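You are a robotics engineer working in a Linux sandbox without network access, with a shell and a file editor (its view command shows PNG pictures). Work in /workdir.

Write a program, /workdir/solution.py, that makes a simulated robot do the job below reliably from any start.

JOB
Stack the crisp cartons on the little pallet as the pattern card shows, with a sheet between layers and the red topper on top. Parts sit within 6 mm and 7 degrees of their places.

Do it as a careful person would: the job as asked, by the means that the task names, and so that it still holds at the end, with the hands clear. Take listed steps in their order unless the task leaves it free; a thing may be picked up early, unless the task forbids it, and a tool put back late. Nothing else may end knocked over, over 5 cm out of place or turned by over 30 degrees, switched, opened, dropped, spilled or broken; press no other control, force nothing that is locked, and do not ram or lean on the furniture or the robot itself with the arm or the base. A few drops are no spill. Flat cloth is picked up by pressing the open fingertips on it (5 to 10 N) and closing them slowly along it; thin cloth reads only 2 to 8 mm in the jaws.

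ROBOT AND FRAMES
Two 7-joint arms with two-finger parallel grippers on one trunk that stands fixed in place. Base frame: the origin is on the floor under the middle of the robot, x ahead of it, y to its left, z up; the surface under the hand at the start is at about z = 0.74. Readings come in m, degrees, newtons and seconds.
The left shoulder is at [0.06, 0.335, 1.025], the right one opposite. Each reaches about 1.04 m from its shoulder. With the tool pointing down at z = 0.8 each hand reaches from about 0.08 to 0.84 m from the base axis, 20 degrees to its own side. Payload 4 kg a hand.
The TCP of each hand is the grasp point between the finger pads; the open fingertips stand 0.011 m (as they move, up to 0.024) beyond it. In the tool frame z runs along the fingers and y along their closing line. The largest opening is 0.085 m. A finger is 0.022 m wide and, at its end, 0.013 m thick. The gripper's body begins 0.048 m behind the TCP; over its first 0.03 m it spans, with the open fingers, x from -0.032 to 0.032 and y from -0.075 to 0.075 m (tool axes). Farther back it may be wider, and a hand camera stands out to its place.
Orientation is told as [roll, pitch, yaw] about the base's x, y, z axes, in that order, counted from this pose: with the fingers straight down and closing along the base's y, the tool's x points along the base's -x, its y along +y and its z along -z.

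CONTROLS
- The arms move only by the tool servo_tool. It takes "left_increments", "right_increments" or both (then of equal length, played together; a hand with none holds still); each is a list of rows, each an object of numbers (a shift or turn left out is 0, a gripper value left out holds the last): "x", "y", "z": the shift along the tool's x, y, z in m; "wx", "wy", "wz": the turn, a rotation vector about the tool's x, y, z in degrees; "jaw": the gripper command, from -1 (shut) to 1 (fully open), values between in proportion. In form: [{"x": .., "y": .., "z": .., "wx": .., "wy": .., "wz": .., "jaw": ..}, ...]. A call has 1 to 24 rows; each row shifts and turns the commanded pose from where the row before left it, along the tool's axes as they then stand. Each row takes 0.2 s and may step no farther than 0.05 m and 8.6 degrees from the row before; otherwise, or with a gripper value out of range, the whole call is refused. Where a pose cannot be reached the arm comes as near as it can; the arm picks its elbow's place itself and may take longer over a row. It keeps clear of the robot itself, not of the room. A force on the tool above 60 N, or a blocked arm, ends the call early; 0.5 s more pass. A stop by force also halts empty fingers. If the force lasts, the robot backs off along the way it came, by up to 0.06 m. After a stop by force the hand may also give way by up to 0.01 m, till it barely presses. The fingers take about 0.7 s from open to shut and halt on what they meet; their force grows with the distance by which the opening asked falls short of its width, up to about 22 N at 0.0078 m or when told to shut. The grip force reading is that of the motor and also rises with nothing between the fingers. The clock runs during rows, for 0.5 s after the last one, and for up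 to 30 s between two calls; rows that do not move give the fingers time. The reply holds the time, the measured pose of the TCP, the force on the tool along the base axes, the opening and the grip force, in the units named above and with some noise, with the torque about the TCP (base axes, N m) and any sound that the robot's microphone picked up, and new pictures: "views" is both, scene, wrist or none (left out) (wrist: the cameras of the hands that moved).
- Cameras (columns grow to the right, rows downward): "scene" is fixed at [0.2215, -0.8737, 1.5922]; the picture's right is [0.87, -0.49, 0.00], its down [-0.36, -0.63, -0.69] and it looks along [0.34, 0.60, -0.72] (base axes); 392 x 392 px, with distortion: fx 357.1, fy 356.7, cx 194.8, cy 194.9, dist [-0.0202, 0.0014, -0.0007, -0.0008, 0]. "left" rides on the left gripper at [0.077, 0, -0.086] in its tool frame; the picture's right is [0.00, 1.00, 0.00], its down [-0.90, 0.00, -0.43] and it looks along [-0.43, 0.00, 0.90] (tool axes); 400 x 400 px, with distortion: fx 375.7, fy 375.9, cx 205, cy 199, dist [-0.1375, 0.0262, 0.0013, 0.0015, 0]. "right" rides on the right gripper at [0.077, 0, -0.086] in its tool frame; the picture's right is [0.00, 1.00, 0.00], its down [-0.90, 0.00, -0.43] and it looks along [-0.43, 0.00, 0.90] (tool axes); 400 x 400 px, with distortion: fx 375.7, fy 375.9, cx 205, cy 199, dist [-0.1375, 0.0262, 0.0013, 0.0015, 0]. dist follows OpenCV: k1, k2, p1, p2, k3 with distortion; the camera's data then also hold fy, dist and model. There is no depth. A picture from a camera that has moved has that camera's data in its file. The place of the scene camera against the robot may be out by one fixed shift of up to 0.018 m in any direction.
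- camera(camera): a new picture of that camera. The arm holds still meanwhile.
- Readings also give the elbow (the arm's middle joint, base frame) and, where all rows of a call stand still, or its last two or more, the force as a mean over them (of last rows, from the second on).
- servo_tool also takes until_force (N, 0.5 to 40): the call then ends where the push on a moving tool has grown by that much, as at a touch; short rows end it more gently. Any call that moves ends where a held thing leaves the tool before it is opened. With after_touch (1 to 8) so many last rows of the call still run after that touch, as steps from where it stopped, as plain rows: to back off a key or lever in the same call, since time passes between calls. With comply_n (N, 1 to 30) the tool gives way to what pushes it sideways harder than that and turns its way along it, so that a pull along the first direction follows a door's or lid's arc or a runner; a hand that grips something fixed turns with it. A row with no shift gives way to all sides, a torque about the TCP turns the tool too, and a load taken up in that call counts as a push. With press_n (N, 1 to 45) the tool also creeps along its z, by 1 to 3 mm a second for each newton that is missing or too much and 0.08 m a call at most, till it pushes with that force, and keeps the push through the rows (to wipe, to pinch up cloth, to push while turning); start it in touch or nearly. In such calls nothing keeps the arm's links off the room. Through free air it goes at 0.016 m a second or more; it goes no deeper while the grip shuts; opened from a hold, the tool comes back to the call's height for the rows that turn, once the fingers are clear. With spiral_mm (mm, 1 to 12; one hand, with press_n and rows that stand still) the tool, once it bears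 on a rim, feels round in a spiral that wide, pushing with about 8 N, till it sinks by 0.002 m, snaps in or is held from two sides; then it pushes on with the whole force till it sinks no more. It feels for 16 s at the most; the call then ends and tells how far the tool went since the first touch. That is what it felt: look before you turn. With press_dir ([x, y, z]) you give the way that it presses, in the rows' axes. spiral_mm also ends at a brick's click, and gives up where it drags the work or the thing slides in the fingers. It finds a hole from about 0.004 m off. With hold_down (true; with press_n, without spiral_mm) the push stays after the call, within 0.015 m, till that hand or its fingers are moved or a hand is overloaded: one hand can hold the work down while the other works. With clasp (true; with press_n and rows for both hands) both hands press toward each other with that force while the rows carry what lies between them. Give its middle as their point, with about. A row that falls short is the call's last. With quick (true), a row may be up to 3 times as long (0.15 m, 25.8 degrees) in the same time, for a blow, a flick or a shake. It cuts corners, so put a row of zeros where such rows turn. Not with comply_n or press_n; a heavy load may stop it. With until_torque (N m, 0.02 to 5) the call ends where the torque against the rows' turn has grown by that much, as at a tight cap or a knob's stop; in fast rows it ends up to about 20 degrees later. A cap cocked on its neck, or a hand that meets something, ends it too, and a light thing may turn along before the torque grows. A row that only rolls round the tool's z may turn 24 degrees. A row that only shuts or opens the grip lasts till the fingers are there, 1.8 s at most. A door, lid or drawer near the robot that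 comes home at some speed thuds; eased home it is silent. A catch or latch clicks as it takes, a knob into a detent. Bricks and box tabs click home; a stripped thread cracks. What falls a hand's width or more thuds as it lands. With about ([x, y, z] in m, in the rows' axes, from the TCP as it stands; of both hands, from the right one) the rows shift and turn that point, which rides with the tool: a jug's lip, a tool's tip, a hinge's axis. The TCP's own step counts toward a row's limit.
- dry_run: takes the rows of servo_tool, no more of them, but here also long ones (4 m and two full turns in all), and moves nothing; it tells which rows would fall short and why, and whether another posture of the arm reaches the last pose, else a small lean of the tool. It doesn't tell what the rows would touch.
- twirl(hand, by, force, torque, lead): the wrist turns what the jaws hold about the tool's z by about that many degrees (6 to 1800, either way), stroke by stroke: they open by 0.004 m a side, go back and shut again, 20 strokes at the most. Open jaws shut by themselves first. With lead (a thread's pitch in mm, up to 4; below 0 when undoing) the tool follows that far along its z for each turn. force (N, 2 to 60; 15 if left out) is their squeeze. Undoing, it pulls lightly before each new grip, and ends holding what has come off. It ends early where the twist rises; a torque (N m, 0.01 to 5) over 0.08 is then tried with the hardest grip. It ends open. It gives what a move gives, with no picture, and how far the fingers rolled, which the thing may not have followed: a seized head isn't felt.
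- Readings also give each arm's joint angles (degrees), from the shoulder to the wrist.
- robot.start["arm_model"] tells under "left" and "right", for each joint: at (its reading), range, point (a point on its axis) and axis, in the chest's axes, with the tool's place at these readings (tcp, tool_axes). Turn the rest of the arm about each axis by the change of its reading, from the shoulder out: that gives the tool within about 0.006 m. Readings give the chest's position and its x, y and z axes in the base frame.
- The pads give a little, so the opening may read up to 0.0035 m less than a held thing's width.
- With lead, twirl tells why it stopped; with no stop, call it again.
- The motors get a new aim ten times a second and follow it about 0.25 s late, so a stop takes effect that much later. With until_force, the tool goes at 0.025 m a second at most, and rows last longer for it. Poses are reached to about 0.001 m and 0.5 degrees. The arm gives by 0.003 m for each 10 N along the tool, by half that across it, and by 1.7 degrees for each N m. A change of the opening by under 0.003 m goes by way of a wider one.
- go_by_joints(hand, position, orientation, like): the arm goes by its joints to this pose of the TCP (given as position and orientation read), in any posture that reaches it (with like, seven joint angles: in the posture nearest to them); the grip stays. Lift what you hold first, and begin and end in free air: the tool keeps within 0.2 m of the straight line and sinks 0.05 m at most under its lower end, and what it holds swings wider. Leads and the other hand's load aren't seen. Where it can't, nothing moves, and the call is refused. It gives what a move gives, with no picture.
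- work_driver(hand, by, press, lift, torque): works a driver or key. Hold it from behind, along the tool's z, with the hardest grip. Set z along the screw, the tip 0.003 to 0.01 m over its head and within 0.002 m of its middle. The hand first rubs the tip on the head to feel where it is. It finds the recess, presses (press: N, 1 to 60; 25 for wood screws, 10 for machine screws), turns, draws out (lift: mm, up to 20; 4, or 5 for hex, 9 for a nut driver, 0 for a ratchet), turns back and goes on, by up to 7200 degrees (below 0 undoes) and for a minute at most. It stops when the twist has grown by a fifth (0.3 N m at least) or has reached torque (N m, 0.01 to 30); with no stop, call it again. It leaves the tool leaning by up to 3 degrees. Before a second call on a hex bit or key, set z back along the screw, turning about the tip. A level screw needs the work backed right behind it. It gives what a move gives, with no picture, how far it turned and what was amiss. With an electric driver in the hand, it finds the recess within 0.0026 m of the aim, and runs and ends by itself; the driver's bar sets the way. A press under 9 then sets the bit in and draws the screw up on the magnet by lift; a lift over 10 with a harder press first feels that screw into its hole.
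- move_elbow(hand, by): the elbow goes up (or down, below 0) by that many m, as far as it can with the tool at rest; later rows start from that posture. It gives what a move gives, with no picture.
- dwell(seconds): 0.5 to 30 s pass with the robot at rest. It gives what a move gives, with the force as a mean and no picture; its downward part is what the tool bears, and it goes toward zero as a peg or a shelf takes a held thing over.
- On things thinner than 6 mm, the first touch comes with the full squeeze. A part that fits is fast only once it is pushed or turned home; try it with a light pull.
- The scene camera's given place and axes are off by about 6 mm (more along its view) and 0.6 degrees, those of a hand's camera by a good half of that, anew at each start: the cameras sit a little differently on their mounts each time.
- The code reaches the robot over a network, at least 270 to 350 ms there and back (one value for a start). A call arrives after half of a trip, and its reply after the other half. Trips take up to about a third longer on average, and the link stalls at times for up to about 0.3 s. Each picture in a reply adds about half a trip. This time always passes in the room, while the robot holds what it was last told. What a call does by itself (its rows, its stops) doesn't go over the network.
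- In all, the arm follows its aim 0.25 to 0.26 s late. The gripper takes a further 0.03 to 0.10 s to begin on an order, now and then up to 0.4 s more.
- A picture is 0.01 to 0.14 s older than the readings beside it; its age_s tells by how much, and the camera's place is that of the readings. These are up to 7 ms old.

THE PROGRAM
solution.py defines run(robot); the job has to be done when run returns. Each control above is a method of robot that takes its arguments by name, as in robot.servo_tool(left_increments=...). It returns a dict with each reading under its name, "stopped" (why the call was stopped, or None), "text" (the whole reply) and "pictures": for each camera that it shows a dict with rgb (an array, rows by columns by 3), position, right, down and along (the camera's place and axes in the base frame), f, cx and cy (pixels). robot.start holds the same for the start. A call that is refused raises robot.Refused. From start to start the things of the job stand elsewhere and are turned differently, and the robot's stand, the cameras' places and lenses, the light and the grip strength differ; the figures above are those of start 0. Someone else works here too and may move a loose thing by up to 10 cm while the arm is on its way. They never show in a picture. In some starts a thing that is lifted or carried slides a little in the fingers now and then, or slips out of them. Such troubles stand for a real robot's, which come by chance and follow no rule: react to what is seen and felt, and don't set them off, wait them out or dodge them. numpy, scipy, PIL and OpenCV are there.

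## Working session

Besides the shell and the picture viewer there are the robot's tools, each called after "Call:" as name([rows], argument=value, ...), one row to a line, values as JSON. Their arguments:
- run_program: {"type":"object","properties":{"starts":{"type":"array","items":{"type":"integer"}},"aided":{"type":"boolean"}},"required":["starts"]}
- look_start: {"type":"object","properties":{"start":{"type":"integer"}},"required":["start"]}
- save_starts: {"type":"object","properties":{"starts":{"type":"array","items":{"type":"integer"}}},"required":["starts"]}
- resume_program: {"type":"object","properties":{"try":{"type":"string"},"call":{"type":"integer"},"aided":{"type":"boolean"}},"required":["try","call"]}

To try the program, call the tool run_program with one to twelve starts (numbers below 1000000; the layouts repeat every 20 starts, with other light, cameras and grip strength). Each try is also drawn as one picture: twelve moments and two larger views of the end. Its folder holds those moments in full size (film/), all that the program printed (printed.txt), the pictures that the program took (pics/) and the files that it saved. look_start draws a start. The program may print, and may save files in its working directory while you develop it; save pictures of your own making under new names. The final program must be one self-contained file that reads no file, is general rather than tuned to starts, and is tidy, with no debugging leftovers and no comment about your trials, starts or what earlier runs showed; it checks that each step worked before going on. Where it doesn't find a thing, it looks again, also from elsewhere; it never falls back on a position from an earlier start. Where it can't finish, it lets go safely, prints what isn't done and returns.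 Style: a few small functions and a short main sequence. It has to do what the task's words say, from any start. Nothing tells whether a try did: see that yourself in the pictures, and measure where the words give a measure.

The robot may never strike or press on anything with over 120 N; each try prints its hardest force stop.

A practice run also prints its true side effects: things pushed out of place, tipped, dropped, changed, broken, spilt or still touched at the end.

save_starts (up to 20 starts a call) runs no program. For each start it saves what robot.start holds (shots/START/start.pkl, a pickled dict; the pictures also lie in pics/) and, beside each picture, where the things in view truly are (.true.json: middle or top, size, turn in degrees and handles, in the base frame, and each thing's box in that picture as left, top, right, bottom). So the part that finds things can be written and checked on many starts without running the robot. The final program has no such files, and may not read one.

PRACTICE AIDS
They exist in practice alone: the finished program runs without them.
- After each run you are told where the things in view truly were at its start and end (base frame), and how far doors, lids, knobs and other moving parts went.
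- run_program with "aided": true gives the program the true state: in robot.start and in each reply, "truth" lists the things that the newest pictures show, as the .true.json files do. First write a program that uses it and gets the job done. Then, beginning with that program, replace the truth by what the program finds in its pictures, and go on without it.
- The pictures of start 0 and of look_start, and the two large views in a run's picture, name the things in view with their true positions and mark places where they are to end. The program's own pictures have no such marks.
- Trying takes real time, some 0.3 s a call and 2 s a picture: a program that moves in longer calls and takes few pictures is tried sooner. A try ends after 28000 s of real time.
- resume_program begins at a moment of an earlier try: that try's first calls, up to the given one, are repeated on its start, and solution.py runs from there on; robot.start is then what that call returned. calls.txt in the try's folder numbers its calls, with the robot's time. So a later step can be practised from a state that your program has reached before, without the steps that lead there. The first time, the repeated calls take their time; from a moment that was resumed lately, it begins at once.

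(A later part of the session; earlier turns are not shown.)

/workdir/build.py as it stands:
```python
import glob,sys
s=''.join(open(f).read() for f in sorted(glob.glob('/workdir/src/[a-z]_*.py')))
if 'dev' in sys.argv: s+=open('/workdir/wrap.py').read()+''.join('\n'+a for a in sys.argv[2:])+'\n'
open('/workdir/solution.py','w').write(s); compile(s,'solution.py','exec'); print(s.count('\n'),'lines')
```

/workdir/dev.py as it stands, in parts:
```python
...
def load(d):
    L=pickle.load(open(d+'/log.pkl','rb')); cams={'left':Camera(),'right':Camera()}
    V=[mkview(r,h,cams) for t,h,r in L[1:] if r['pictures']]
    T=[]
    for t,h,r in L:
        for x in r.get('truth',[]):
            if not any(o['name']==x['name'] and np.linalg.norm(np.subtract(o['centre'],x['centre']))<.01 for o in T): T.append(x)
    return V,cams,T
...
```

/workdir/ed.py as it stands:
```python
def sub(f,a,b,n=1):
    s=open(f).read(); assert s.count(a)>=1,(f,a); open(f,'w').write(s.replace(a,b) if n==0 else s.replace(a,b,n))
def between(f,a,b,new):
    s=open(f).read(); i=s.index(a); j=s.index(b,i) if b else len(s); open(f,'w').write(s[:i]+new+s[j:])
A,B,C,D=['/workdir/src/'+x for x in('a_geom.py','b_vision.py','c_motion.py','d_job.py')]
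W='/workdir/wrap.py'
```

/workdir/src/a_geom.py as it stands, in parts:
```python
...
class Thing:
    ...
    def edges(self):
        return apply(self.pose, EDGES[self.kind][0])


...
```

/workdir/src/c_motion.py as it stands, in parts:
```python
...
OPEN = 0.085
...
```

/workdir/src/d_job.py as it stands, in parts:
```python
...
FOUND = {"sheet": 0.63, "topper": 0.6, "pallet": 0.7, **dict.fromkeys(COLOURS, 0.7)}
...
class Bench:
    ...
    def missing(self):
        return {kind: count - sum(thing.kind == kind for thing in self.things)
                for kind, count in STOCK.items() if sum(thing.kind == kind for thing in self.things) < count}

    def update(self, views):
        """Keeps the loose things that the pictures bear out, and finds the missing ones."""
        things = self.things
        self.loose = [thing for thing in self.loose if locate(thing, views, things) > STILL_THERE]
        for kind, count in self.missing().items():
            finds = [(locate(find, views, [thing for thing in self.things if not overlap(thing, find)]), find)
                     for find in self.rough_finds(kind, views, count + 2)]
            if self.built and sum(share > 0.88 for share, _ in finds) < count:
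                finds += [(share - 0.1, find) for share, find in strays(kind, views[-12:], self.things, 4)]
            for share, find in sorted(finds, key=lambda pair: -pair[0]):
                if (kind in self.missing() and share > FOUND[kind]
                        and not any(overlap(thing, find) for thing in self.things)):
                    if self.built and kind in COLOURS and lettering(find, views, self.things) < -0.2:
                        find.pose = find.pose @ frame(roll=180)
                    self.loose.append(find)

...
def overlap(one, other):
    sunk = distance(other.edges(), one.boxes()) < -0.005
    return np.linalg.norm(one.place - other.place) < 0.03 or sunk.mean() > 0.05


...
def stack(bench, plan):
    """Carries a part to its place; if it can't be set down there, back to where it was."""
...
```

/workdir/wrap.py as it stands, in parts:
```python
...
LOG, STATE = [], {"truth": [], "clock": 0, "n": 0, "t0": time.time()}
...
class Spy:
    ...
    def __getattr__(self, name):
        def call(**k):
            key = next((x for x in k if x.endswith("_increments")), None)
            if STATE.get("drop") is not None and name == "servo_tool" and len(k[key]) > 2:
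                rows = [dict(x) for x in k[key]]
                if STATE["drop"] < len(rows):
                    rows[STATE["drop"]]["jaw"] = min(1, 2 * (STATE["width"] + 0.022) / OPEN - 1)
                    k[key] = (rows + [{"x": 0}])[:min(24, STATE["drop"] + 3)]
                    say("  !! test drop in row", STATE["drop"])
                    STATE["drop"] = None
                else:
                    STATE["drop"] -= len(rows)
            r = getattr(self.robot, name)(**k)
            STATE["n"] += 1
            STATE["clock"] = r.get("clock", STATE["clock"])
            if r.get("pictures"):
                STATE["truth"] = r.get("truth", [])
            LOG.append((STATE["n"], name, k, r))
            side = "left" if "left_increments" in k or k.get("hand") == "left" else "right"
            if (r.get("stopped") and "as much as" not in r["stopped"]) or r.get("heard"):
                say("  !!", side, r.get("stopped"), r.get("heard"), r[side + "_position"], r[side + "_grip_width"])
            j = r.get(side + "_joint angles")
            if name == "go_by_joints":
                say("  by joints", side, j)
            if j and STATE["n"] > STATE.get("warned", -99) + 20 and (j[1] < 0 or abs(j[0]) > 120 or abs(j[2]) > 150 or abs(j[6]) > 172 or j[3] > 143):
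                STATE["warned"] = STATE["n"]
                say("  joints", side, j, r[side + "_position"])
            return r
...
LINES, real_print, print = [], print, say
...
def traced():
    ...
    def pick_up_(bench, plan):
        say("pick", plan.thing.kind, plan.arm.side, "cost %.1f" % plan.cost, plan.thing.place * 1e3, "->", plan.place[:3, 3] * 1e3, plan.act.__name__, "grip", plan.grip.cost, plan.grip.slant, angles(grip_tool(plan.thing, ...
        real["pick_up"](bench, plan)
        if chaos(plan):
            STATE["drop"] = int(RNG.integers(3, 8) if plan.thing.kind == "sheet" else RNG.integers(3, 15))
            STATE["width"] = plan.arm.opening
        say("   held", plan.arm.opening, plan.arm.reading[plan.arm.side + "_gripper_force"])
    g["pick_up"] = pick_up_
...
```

```bash
cd /workdir && python3 - <<'E'
from ed import *
sub(D,'''    def update(self, views):''','''    def has_room_for(self, find):
        """Whether a new find is clear of the known things, and not within the stack."""
        buried = (self.built and np.abs(find.place - self.built[0].place)[:2].max() < 0.085
                  and find.edges()[:, 2].max() < self.level)
        return not buried and not any(overlap(thing, find) for thing in self.things)

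    def update(self, views):''')
sub(D,'''                if (kind in self.missing() and share > FOUND[kind]
                        and not any(overlap(thing, find) for thing in self.things)):
''','''                if kind in self.missing() and share > FOUND[kind] and self.has_room_for(find):
''')
sub(W,'''k[key] = (rows + [{"x": 0}])[:min(24, STATE["drop"] + 3)]''','''rows = (rows + [{"x": 0}] * 3)[:min(23, STATE["drop"] + 3)]
                    k[key] = rows + [{"jaw": 2 * STATE["asked"] / OPEN - 1}]''')
sub(W,'''            STATE["width"] = plan.arm.opening
''','''            STATE["width"], STATE["asked"] = plan.arm.opening, plan.arm.asked
''')
E
export OMP_NUM_THREADS=1 OPENBLAS_NUM_THREADS=1
python3 - <<'E'
import pickle
F=pickle.load(open('fallen.pkl','rb')); print({k[-3:]:v[0] and round(v[0][0],2) for k,v in F.items()})
E
timeout 500 python3 t29.py 2>&1 | cut -c1-170
```

```text
{'513': np.float64(0.9), '600': np.float64(0.83), '601': np.float64(0.98), '602': np.float64(0.95), '603': np.float64(0.84), '604': np.float64(0.95), '609': np.float64(0.83), '610': np.float64(0.83), '611': np.float64(0.89), '613': np.float64(0.96), '614': np.float64(0.86), '617': np.float64(0.36), '619': np.float64(0.85), '702': np.float64(0.86), '703': np.float64(0.83), '711': np.float64(0.85), '714': np.float64(0.89)}
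513 sheet 30s 
     sR14.5sl c6.1 sl20 op0.053 room0.005 [  9.   0. -91.]>[-65.   0. 180.]@[ 0.47 -0.12  0.95]
600 sheet 34s 
     sR17.7l c0.0 sl0 op0.015 room0.006 [  41.  -58. -127.]>[-67.  10. 157.]@[ 0.47 -0.17  0.95]
601 sheet 15s 
     sR19.4sl c6.4 sl-40 op0.053 room0.003 [-38. -17. 143.]>[67. 10. 23.]@[ 0.37 -0.17  0.95]
602 orange 44s 
     bL0.0-shove c0.0 sl0 op0.060 room0.008 [ 0.  0. 99.]>[ 0.  0. 99.]@[0.48 0.08 0.77] 
     oL12.0sl-set_aside c2.0 sl0 op0.083 room0.004 [-0. 27. 92.]>[  0. -65.  90.]@[0.41 0.19 0.79] 
     oR11.3sl-set_aside c2.0 sl0 op0.085 room0.010 [  0.  45. 180.]>[  0. -45.   0.]@[0.41 0.19 0.77] 
     oL0.7 c0.0 sl0 op0.074 room0.012 [ 0.  0. 89.]>[ 0.  0. 90.]@[ 0.52 -0.03  0.81]
603 sheet 13s 
     sR17.1sl c2.5 sl20 op0.053 room0.006 [  48.  -38. -147.]>[-67.  10. 157.]@[ 0.42 -0.22  0.95]
604 green 18s 
     bL2.9sl-set_aside c0.7 sl0 op0.066 room0.008 [ -0.  25. 110.]>[  0.  25. 180.]@[0.49 0.04 0.77] 
     gL10.1l-set_aside c0.0 sl0 op0.074 room0.004 [  -6.   65. -178.]>[ -0. -25. 180.]@[0.49 0.14 0.79] 
     gL7.9l-set_aside c0.0 sl0 op0.074 room0.012 [  0. -45. -90.]>[  0.  45. 180.]@[ 0.31 -0.36  0.77] 
     gR1.3 c0.0 sl0 op0.074 room0.011 [  0.   0. -88.]>[  0.   0. 180.]@[ 0.34 -0.21  0.87]
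609 sheet 11s 
     sR15.8sl c6.1 sl20 op0.053 room0.006 [ 31.   1. -90.]>[-65.   0. 180.]@[ 0.42 -0.12  0.88]
610 sheet 17s 
     sR8.8l c0.0 sl0 op0.020 room0.007 [ 27.  -0. -90.]>[-65.   0. 180.]@[ 0.42 -0.17  0.88]
611 green 86s 
     gR0.0 c0.0 sl0 op0.074 room0.012 [  0.   0. -86.]>[  0.   0. -90.]@[ 0.52 -0.19  0.87]
613 orange 13s 
     oR7.4l-set_aside c0.0 sl0 op0.074 room0.012 [ -0.  45. -60.]>[  0. -45.  90.]@[ 0.59 -0.51  0.79] 
     oR7.6l-set_aside c0.0 sl0 op0.074 room0.012 [-0. 45. 90.]>[  0. -45.  90.]@[ 0.59 -0.51  0.77] 
     oR0.4 c0.0 sl0 op0.074 room0.012 [ 0.  0. 90.]>[  0.   0. 180.]@[ 0.44 -0.06  0.81]
614 sheet 23s 
     sR9.1l c0.0 sl0 op0.020 room0.007 [ 27.  -0. -90.]>[-65.   0. 180.]@[ 0.42 -0.22  0.88]
619 sheet 17s 
     sR9.8l c0.0 sl0 op0.015 room0.006 [ 28.  -0. -90.]>[-65.   0. 180.]@[ 0.42 -0.27  0.88]
Traceback (most recent call last):
  File "/workdir/t29.py", line 27, in <module>
    play(b,f.kind,d[-3:])
    ~~~~^^^^^^^^^^^^^^^^^
  File "/workdir/t29.py", line 11, in play
    c.sort(key=lambda t:np.linalg.norm(t.place-empty[0][:3,3]))
    ~~~~~~^^^^^^^^^^^^^^^^^^^^^^^^^^^^^^^^^^^^^^^^^^^^^^^^^^^^^
  File "/workdir/t29.py", line 11, in <lambda>
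    c.sort(key=lambda t:np.linalg.norm(t.place-empty[0][:3,3]))
                                               ~~~~~^^^
IndexError: list index out of range
```

```bash
cd /workdir && python3 build.py dev 'CHAOS = "len(count) < 3 and RNG.random() < 0.2"' 'MAX_MISHAPS = 7' 'VIEW_CAP = 30' 'MAX_CLOCK = 3000'
```

```text
1587 lines
```

Call:
run_program(starts=[720,721,725,726,727,728,730,732], aided=true)

```text
start 720: the program ran to its end; ended at 1361 s after 558 calls; force stops 0; side effects: none; picture: runs/017_start720/film.png
truly, at the start (base frame, m): orange crisp carton middle [0.377, 0.033, 0.773], turned -95.0 degrees; orange crisp carton middle [0.486, -0.341, 0.773], turned -89.0 degrees; orange crisp carton middle [0.542, 0.16, 0.773], turned -88.0 degrees; orange crisp carton middle [0.683, 0.047, 0.773], turned -87.0 degrees; tier sheet middle [0.615, -0.18, 0.825], turned -90.0 degrees; green crisp carton middle [0.395, 0.206, 0.773], turned -101.0 degrees; green crisp carton middle [0.561, 0.021, 0.773], turned -85.0 degrees; green crisp carton middle [0.373, -0.51, 0.773], turned -92.0 degrees; green crisp carton middle [0.638, 0.196, 0.773], turned -89.0 degrees; tier sheet middle [0.675, -0.14, 0.825], turned -90.0 degrees; blue crisp carton middle [0.466, 0.03, 0.773], turned -110.0 degrees; blue crisp carton middle [0.391, -0.324, 0.773], turned 116.0 degrees; blue crisp carton middle [0.473, 0.17, 0.773], turned -90.0 degrees; blue crisp carton middle [0.474, -0.504, 0.773], turned -91.0 degrees; display topper middle [0.633, -0.383, 0.775], turned -15.0 degrees; display pallet middle [0.47, -0.16, 0.756], turned -90.0 degrees
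truly, at the end (base frame, m): orange crisp carton middle [0.525, -0.132, 0.805], turned -90.0 degrees; orange crisp carton middle [0.416, -0.187, 0.805], turned 90.0 degrees; orange crisp carton middle [0.498, -0.215, 0.805], turned -180.0 degrees; orange crisp carton middle [0.443, -0.106, 0.805], turned -180.0 degrees; tier sheet middle [0.472, -0.161, 0.839], turned 180.0 degrees; green crisp carton middle [0.497, -0.105, 0.874], turned -180.0 degrees; green crisp carton middle [0.525, -0.187, 0.874], turned -90.0 degrees; green crisp carton middle [0.442, -0.215, 0.874], turned 0.0 degrees; green crisp carton middle [0.415, -0.133, 0.874], turned -90.0 degrees; tier sheet middle [0.47, -0.16, 0.908], turned -180.0 degrees; blue crisp carton middle [0.443, -0.106, 0.943], turned -180.0 degrees; blue crisp carton middle [0.416, -0.187, 0.943], turned -90.0 degrees; blue crisp carton middle [0.525, -0.131, 0.943], turned -90.0 degrees; blue crisp carton middle [0.498, -0.215, 0.943], turned 1.0 degrees; display topper middle [0.471, -0.159, 0.993], turned 90.0 degrees
[190 482s] Looking again: the green part wasn't gripped as meant
[387 942s]   !! test drop in row 6
[388 946s]   !! right None thud [0.4588, -0.0323, 1.0619] 0.0457
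[388 946s] Looking again: the blue part left the fingers
[475 1155s]   !! test drop in row 6
[476 1159s]   !! right None thud [0.5003, -0.3866, 0.963] 0.0446
[476 1159s] Looking again: the blue part left the fingers
[557 1356s] The stack is complete.
[558 1361s] end, real 2168

start 721: the program ran to its end; ended at 1243 s after 529 calls; force stops 0; side effects: none; picture: runs/017_start721/film.png
truly, at the start (base frame, m): orange crisp carton middle [0.287, 0.019, 0.773], turned -98.0 degrees; orange crisp carton middle [0.362, -0.362, 0.773], turned -89.0 degrees; orange crisp carton middle [0.443, 0.213, 0.773], turned -86.0 degrees; orange crisp carton middle [0.534, 0.036, 0.773], turned -87.0 degrees; tier sheet middle [0.515, -0.18, 0.825], turned -90.0 degrees; green crisp carton middle [0.275, 0.214, 0.773], turned -103.0 degrees; green crisp carton middle [0.45, 0.085, 0.773], turned -88.0 degrees; green crisp carton middle [0.291, -0.534, 0.773], turned -77.0 degrees; green crisp carton middle [0.526, 0.203, 0.773], turned -99.0 degrees; tier sheet middle [0.575, -0.14, 0.825], turned -90.0 degrees; blue crisp carton middle [0.364, 0.045, 0.773], turned -89.0 degrees; blue crisp carton middle [0.284, -0.358, 0.773], turned -101.0 degrees; blue crisp carton middle [0.366, 0.182, 0.773], turned -84.0 degrees; blue crisp carton middle [0.384, -0.534, 0.773], turned -95.0 degrees; display topper middle [0.548, -0.434, 0.775], turned -99.0 degrees; display pallet middle [0.37, -0.16, 0.756], turned -90.0 degrees
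truly, at the end (base frame, m): orange crisp carton middle [0.315, -0.188, 0.805], turned 90.0 degrees; orange crisp carton middle [0.343, -0.105, 0.805], turned 0.0 degrees; orange crisp carton middle [0.425, -0.132, 0.805], turned -90.0 degrees; tier sheet middle [0.369, -0.161, 0.839], turned -180.0 degrees; green crisp carton middle [0.425, -0.188, 0.874], turned -90.0 degrees; green crisp carton middle [0.398, -0.106, 0.874], turned -180.0 degrees; green crisp carton middle [0.342, -0.214, 0.874], turned 0.0 degrees; green crisp carton middle [0.316, -0.132, 0.874], turned -90.0 degrees; tier sheet middle [0.369, -0.16, 0.908], turned -180.0 degrees; blue crisp carton middle [0.343, -0.105, 0.943], turned 180.0 degrees; blue crisp carton middle [0.425, -0.133, 0.943], turned -90.0 degrees; blue crisp carton middle [0.316, -0.187, 0.943], turned -90.0 degrees; display topper middle [0.369, -0.161, 0.993], turned 90.0 degrees
[224 544s]   !! test drop in row 5
[225 548s] Looking again: the green part left the fingers
[528 1238s] The stack is complete.
[529 1243s] end, real 1932

start 725: the program ran to its end; ended at 861 s after 284 calls; force stops 0; side effects: dp salt is still touched; picture: runs/017_start725/film.png
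truly, at the start (base frame, m): orange crisp carton middle [0.286, 0.044, 0.773], turned -90.0 degrees; orange crisp carton middle [0.376, -0.365, 0.773], turned -99.0 degrees; orange crisp carton middle [0.458, 0.167, 0.773], turned -89.0 degrees; orange crisp carton middle [0.548, 0.021, 0.773], turned -74.0 degrees; tier sheet middle [0.515, -0.18, 0.825], turned -90.0 degrees; green crisp carton middle [0.266, 0.167, 0.773], turned -92.0 degrees; green crisp carton middle [0.455, 0.036, 0.773], turned -92.0 degrees; green crisp carton middle [0.298, -0.51, 0.773], turned -84.0 degrees; green crisp carton middle [0.576, 0.158, 0.773], turned -122.0 degrees; tier sheet middle [0.575, -0.14, 0.825], turned -90.0 degrees; blue crisp carton middle [0.365, 0.034, 0.773], turned -87.0 degrees; blue crisp carton middle [0.285, -0.379, 0.773], turned -77.0 degrees; blue crisp carton middle [0.365, 0.184, 0.773], turned -83.0 degrees; blue crisp carton middle [0.386, -0.489, 0.773], turned -94.0 degrees; display topper middle [0.57, -0.395, 0.775], turned -82.0 degrees; pattern card middle [0.754, 0.188, 0.873], turned -84.0 degrees
truly, at the end (base frame, m): orange crisp carton middle [0.286, 0.044, 0.773], turned -90.0 degrees; orange crisp carton middle [0.21, -0.224, 0.773], turned 18.0 degrees; orange crisp carton middle [0.424, -0.134, 0.805], turned -90.0 degrees; orange crisp carton middle [0.548, 0.021, 0.773], turned -74.0 degrees; tier sheet middle [0.515, -0.18, 0.825], turned -90.0 degrees; green crisp carton middle [0.266, 0.167, 0.773], turned -92.0 degrees; green crisp carton middle [0.455, 0.036, 0.773], turned -92.0 degrees; green crisp carton middle [0.298, -0.51, 0.773], turned -84.0 degrees; green crisp carton middle [0.576, 0.158, 0.773], turned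 -122.0 degrees; tier sheet middle [0.575, -0.14, 0.825], turned -90.0 degrees; blue crisp carton middle [0.365, 0.034, 0.773], turned -87.0 degrees; blue crisp carton middle [0.285, -0.379, 0.773], turned -77.0 degrees; blue crisp carton middle [0.365, 0.184, 0.773], turned -83.0 degrees; blue crisp carton middle [0.386, -0.489, 0.773], turned -94.0 degrees; display topper middle [0.57, -0.395, 0.775], turned -82.0 degrees; blue taster pack middle [0.37, 0.88, 0.756], turned 1.0 degrees
[72 223s]   !! test drop in row 11
[73 228s] Looking again: the orange part left the fingers
[102 316s] Looking again: the orange part isn't where it was
[132 407s] Looking again: the orange part isn't where it was
[162 498s] Looking again: the orange part isn't where it was
[192 588s] Looking again: the orange part isn't where it was
[222 678s] Looking again: the orange part isn't where it was
[252 764s] Looking again: the orange part isn't where it was
[282 853s] Looking again: the orange part isn't where it was
[282 853s] Not done: development cap
[284 861s] end, real 1382

start 726: the program ran to its end; ended at 878 s after 243 calls; force stops 0; side effects: none; picture: runs/017_start726/film.png
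truly, at the start (base frame, m): orange crisp carton middle [0.321, -0.008, 0.773], turned -87.0 degrees; orange crisp carton middle [0.436, -0.401, 0.773], turned -92.0 degrees; orange crisp carton middle [0.517, 0.167, 0.773], turned -89.0 degrees; orange crisp carton middle [0.618, -0.002, 0.773], turned -91.0 degrees; tier sheet middle [0.565, -0.23, 0.825], turned -90.0 degrees; green crisp carton middle [0.356, 0.138, 0.773], turned -91.0 degrees; green crisp carton middle [0.54, -0.022, 0.773], turned -78.0 degrees; green crisp carton middle [0.33, -0.53, 0.773], turned -77.0 degrees; green crisp carton middle [0.632, 0.145, 0.773], turned -75.0 degrees; tier sheet middle [0.625, -0.19, 0.825], turned -90.0 degrees; blue crisp carton middle [0.448, -0.032, 0.773], turned -97.0 degrees; blue crisp carton middle [0.325, -0.386, 0.773], turned -51.0 degrees; blue crisp carton middle [0.448, 0.137, 0.773], turned -89.0 degrees; blue crisp carton middle [0.422, -0.55, 0.773], turned -82.0 degrees; display topper middle [0.579, -0.516, 0.775], turned -89.0 degrees; display pallet middle [0.42, -0.21, 0.756], turned -90.0 degrees
truly, at the end (base frame, m): orange crisp carton middle [0.321, -0.008, 0.773], turned -87.0 degrees; orange crisp carton middle [0.508, -0.364, 0.765], turned -53.0 degrees; orange crisp carton middle [0.517, 0.167, 0.773], turned -89.0 degrees; orange crisp carton middle [0.532, -0.135, 0.795], turned -116.0 degrees; tier sheet middle [0.567, -0.23, 0.825], turned -90.0 degrees; green crisp carton middle [0.356, 0.138, 0.773], turned -91.0 degrees; green crisp carton middle [0.539, -0.022, 0.773], turned -78.0 degrees; green crisp carton middle [0.33, -0.53, 0.773], turned -77.0 degrees; green crisp carton middle [0.632, 0.145, 0.773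], turned -75.0 degrees; tier sheet middle [0.625, -0.19, 0.825], turned -90.0 degrees; blue crisp carton middle [0.448, -0.032, 0.773], turned -97.0 degrees; blue crisp carton middle [0.325, -0.386, 0.773], turned -51.0 degrees; blue crisp carton middle [0.448, 0.137, 0.773], turned -89.0 degrees; blue crisp carton middle [0.422, -0.55, 0.773], turned -82.0 degrees; display topper middle [0.579, -0.516, 0.775], turned -89.0 degrees
[48 167s]   !! test drop in row 7
[49 171s] Looking again: the orange part left the fingers
[85 288s]   !! test drop in row 11
[86 292s]   !! right None thud [0.4757, -0.1821, 0.9642] 0.0453
[86 292s] Looking again: the orange part left the fingers
[112 354s] Looking again: no way was found to bring a orange part
[138 451s] Looking again: no way was found to bring a orange part
[164 548s] Looking again: no way was found to bring a orange part
[190 646s] Looking again: no way was found to bring a orange part
[216 745s] Looking again: no way was found to bring a orange part
[242 843s] Looking again: no way was found to bring a orange part
[242 843s] Not done: development cap
[243 878s] end, real 2285

start 727: the program ran to its end; ended at 1091 s after 321 calls; force stops 0; side effects: none; picture: runs/017_start727/film.png
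truly, at the start (base frame, m): orange crisp carton middle [0.327, -0.024, 0.773], turned -95.0 degrees; orange crisp carton middle [0.416, -0.395, 0.773], turned -96.0 degrees; orange crisp carton middle [0.513, 0.126, 0.773], turned -79.0 degrees; orange crisp carton middle [0.622, -0.009, 0.773], turned -85.0 degrees; tier sheet middle [0.565, -0.23, 0.825], turned -90.0 degrees; green crisp carton middle [0.327, 0.106, 0.773], turned -137.0 degrees; green crisp carton middle [0.523, -0.011, 0.773], turned 112.0 degrees; green crisp carton middle [0.349, -0.551, 0.773], turned -95.0 degrees; green crisp carton middle [0.622, 0.158, 0.773], turned -67.0 degrees; tier sheet middle [0.625, -0.19, 0.825], turned -90.0 degrees; blue crisp carton middle [0.424, -0.024, 0.773], turned -96.0 degrees; blue crisp carton middle [0.33, -0.4, 0.773], turned -80.0 degrees; blue crisp carton middle [0.427, 0.136, 0.773], turned -93.0 degrees; blue crisp carton middle [0.432, -0.522, 0.773], turned -84.0 degrees; display topper middle [0.577, -0.49, 0.775], turned -82.0 degrees; display pallet middle [0.42, -0.21, 0.756], turned -90.0 degrees
truly, at the end (base frame, m): orange crisp carton middle [0.367, 0.011, 0.773], turned -96.0 degrees; orange crisp carton middle [0.475, -0.182, 0.805], turned 90.0 degrees; orange crisp carton middle [0.391, -0.153, 0.805], turned 0.0 degrees; orange crisp carton middle [0.366, -0.237, 0.805], turned -90.0 degrees; tier sheet middle [0.565, -0.23, 0.825], turned -90.0 degrees; green crisp carton middle [0.327, 0.106, 0.773], turned -137.0 degrees; green crisp carton middle [0.523, -0.013, 0.773], turned 113.0 degrees; green crisp carton middle [0.349, -0.551, 0.773], turned -95.0 degrees; green crisp carton middle [0.622, 0.158, 0.773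], turned -67.0 degrees; tier sheet middle [0.625, -0.19, 0.825], turned -90.0 degrees; blue crisp carton middle [0.423, -0.034, 0.773], turned -96.0 degrees; blue crisp carton middle [0.33, -0.4, 0.773], turned -80.0 degrees; blue crisp carton middle [0.427, 0.136, 0.773], turned -93.0 degrees; blue crisp carton middle [0.432, -0.522, 0.773], turned -84.0 degrees; display topper middle [0.577, -0.49, 0.775], turned -82.0 degrees; blue taster pack middle [0.42, 0.83, 0.756], turned 1.0 degrees
[40 157s] Looking again: the orange part isn't where it was
[165 471s] Looking again: no way was found to bring a orange part
[190 565s] Looking again: no way was found to bring a orange part
[216 664s] Looking again: no way was found to bring a orange part
[242 762s] Looking again: no way was found to bring a orange part
[268 860s] Looking again: no way was found to bring a orange part
[294 958s] Looking again: no way was found to bring a orange part
[320 1056s] Looking again: no way was found to bring a orange part
[320 1056s] Not done: development cap
[321 1091s] end, real 1791

start 728: the program ran to its end; ended at 1852 s after 785 calls; force stops 0; side effects: none; picture: runs/017_start728/film.png
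truly, at the start (base frame, m): orange crisp carton middle [0.292, 0.025, 0.773], turned -86.0 degrees; orange crisp carton middle [0.367, -0.341, 0.773], turned -84.0 degrees; orange crisp carton middle [0.457, 0.167, 0.773], turned -98.0 degrees; orange crisp carton middle [0.543, 0.018, 0.773], turned -88.0 degrees; tier sheet middle [0.515, -0.18, 0.825], turned -90.0 degrees; green crisp carton middle [0.273, 0.211, 0.773], turned -98.0 degrees; green crisp carton middle [0.459, 0.033, 0.773], turned 98.0 degrees; green crisp carton middle [0.27, -0.472, 0.773], turned -87.0 degrees; green crisp carton middle [0.556, 0.19, 0.773], turned -107.0 degrees; tier sheet middle [0.575, -0.14, 0.825], turned -90.0 degrees; blue crisp carton middle [0.369, 0.044, 0.773], turned -95.0 degrees; blue crisp carton middle [0.27, -0.326, 0.773], turned -98.0 degrees; blue crisp carton middle [0.367, 0.197, 0.773], turned -74.0 degrees; blue crisp carton middle [0.361, -0.501, 0.773], turned -95.0 degrees; display topper middle [0.518, -0.429, 0.775], turned -88.0 degrees; display pallet middle [0.37, -0.16, 0.756], turned -90.0 degrees
truly, at the end (base frame, m): orange crisp carton middle [0.343, -0.104, 0.805], turned 180.0 degrees; orange crisp carton middle [0.314, -0.185, 0.805], turned -90.0 degrees; orange crisp carton middle [0.424, -0.134, 0.805], turned -90.0 degrees; tier sheet middle [0.367, -0.154, 0.839], turned 177.0 degrees; green crisp carton middle [0.399, -0.102, 0.874], turned 177.0 degrees; green crisp carton middle [0.338, -0.207, 0.874], turned -4.0 degrees; green crisp carton middle [0.315, -0.128, 0.874], turned 88.0 degrees; tier sheet middle [0.368, -0.156, 0.908], turned 178.0 degrees; blue crisp carton middle [0.424, -0.13, 0.943], turned -92.0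 degrees; blue crisp carton middle [0.314, -0.185, 0.943], turned 90.0 degrees; blue crisp carton middle [0.398, -0.214, 0.943], turned 180.0 degrees; blue crisp carton middle [0.343, -0.104, 0.943], turned 0.0 degrees; display topper middle [0.519, -0.429, 0.775], turned -88.0 degrees
[78 232s] Looking again: the fingers landed on something at the orange part
[445 1018s]   !! test drop in row 11
[446 1023s] Looking again: the blue part left the fingers
solution.py:1497: UserWarning: Gimbal lock detected. Setting third angle to zero since it is not possible to uniquely determine all angles.
  say("   locate", thing.kind, freedom.__name__, "%.2f" % share, "moved", e[:3, 3] * 1e3, angles(e), "err", true_error(thing))
solution.py:1353: UserWarning: Gimbal lock detected. Setting third angle to zero since it is not possible to uniquely determine all angles.
  return [thing for thing in bench.of(kind) if min(misfit(thing, place) for place in places) < SEATED]
[556 1292s]   !! test drop in row 3
[557 1296s]   !! right None thud [0.3951, 0.1298, 0.9635] 0.0451
[557 1296s] Looking again: the blue part left the fingers
[606 1431s]   !! left None thud [0.3184, -0.3164, 1.0715] 0.0764
[609 1435s] Looking again: the blue part isn't where it was set down
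[782 1841s] Not done: the blue level and all above it; it stays out of place
[785 1851s] end, real 2927

start 730: the program ran to its end; ended at 1067 s after 350 calls; force stops 0; side effects: dp salt on the floor; picture: runs/017_start730/film.png
truly, at the start (base frame, m): orange crisp carton middle [0.313, 0.043, 0.773], turned -93.0 degrees; orange crisp carton middle [0.415, -0.355, 0.773], turned -99.0 degrees; orange crisp carton middle [0.501, 0.174, 0.773], turned -91.0 degrees; orange crisp carton middle [0.618, 0.037, 0.773], turned -115.0 degrees; tier sheet middle [0.565, -0.18, 0.825], turned -90.0 degrees; green crisp carton middle [0.507, 0.026, 0.773], turned -82.0 degrees; green crisp carton middle [0.312, -0.51, 0.773], turned -90.0 degrees; green crisp carton middle [0.606, 0.183, 0.773], turned 79.0 degrees; tier sheet middle [0.625, -0.14, 0.825], turned -90.0 degrees; blue crisp carton middle [0.413, 0.027, 0.773], turned -88.0 degrees; blue crisp carton middle [0.321, -0.39, 0.773], turned -91.0 degrees; blue crisp carton middle [0.419, 0.163, 0.773], turned -94.0 degrees; blue crisp carton middle [0.428, -0.508, 0.773], turned -89.0 degrees; display topper middle [0.579, -0.433, 0.775], turned -89.0 degrees; display pallet middle [0.42, -0.16, 0.756], turned -90.0 degrees; pattern card middle [0.792, 0.129, 0.873], turned -95.0 degrees
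truly, at the end (base frame, m): orange crisp carton middle [0.36, -0.186, 0.805], turned -88.0 degrees; orange crisp carton middle [0.272, -0.151, 0.033], turned 105.0 degrees; orange crisp carton middle [0.416, -0.19, 0.855], turned 10.0 degrees; orange crisp carton middle [0.486, -0.132, 0.805], turned -80.0 degrees; tier sheet middle [0.565, -0.18, 0.825], turned -90.0 degrees; green crisp carton middle [0.334, 0.2, 0.773], turned -74.0 degrees; green crisp carton middle [0.507, 0.026, 0.773], turned -82.0 degrees; green crisp carton middle [0.312, -0.51, 0.773], turned -90.0 degrees; green crisp carton middle [0.606, 0.183, 0.773], turned 79.0 degrees; tier sheet middle [0.625, -0.14, 0.825], turned -90.0 degrees; blue crisp carton middle [0.413, 0.027, 0.773], turned -88.0 degrees; blue crisp carton middle [0.321, -0.39, 0.773], turned -91.0 degrees; blue crisp carton middle [0.419, 0.163, 0.773], turned -94.0 degrees; blue crisp carton middle [0.428, -0.508, 0.773], turned -89.0 degrees; display topper middle [0.579, -0.433, 0.775], turned -89.0 degrees; blue taster pack middle [0.42, 0.88, 0.756], turned 1.0 degrees
[76 236s]   !! test drop in row 11
[77 240s]   !! right None thud [0.401, -0.1272, 0.9497] 0.0451
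[77 240s] Looking again: the orange part left the fingers
[115 358s] Looking again: the orange part wasn't gripped as meant
[197 549s] Looking again: the orange part isn't where it was
[225 653s] Looking again: the orange part isn't where it was
[268 759s]   !! test drop in row 3
[269 762s] Looking again: the orange part left the fingers
[349 1032s] Not done: development cap: {'orange': 1}
[350 1067s] end, real 1638

start 732: the program ran to its end; ended at 1323 s after 563 calls; force stops 0; side effects: none; picture: runs/017_start732/film.png
truly, at the start (base frame, m): orange crisp carton middle [0.282, 0.028, 0.773], turned -72.0 degrees; orange crisp carton middle [0.378, -0.361, 0.773], turned -83.0 degrees; orange crisp carton middle [0.44, 0.189, 0.773], turned -91.0 degrees; orange crisp carton middle [0.577, 0.043, 0.773], turned 20.0 degrees; tier sheet middle [0.515, -0.18, 0.825], turned -90.0 degrees; green crisp carton middle [0.462, 0.004, 0.773], turned -72.0 degrees; green crisp carton middle [0.289, -0.506, 0.773], turned -75.0 degrees; green crisp carton middle [0.568, 0.148, 0.773], turned 7.0 degrees; tier sheet middle [0.575, -0.14, 0.825], turned -90.0 degrees; blue crisp carton middle [0.371, 0.035, 0.773], turned -83.0 degrees; blue crisp carton middle [0.274, -0.361, 0.773], turned -100.0 degrees; blue crisp carton middle [0.36, 0.202, 0.773], turned -101.0 degrees; blue crisp carton middle [0.378, -0.496, 0.773], turned -94.0 degrees; display topper middle [0.543, -0.412, 0.775], turned -122.0 degrees; pattern card middle [0.768, 0.204, 0.873], turned -88.0 degrees; display pallet middle [0.37, -0.16, 0.756], turned -90.0 degrees
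truly, at the end (base frame, m): orange crisp carton middle [0.343, -0.104, 0.805], turned 180.0 degrees; orange crisp carton middle [0.399, -0.213, 0.805], turned -179.0 degrees; orange crisp carton middle [0.316, -0.186, 0.805], turned -90.0 degrees; orange crisp carton middle [0.426, -0.131, 0.805], turned -90.0 degrees; tier sheet middle [0.368, -0.158, 0.839], turned -180.0 degrees; green crisp carton middle [0.343, -0.214, 0.874], turned 180.0 degrees; green crisp carton middle [0.397, -0.104, 0.874], turned -1.0 degrees; green crisp carton middle [0.425, -0.188, 0.874], turned 90.0 degrees; green crisp carton middle [0.315, -0.131, 0.874], turned -90.0 degrees; tier sheet middle [0.37, -0.161, 0.908], turned -180.0 degrees; blue crisp carton middle [0.343, -0.104, 0.943], turned 180.0 degrees; blue crisp carton middle [0.426, -0.13, 0.943], turned -90.0 degrees; blue crisp carton middle [0.399, -0.214, 0.943], turned -180.0 degrees; blue crisp carton middle [0.315, -0.188, 0.943], turned 90.0 degrees; display topper middle [0.371, -0.161, 0.993], turned -90.0 degrees; blue taster pack middle [0.37, 0.88, 0.756], turned 1.0 degrees
[133 351s] Looking again: the fingers landed on something at the orange part
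[427 1028s] Looking again: the blue part has slid far in the fingers
[562 1318s] The stack is complete.
[563 1323s] end, real 2076
```

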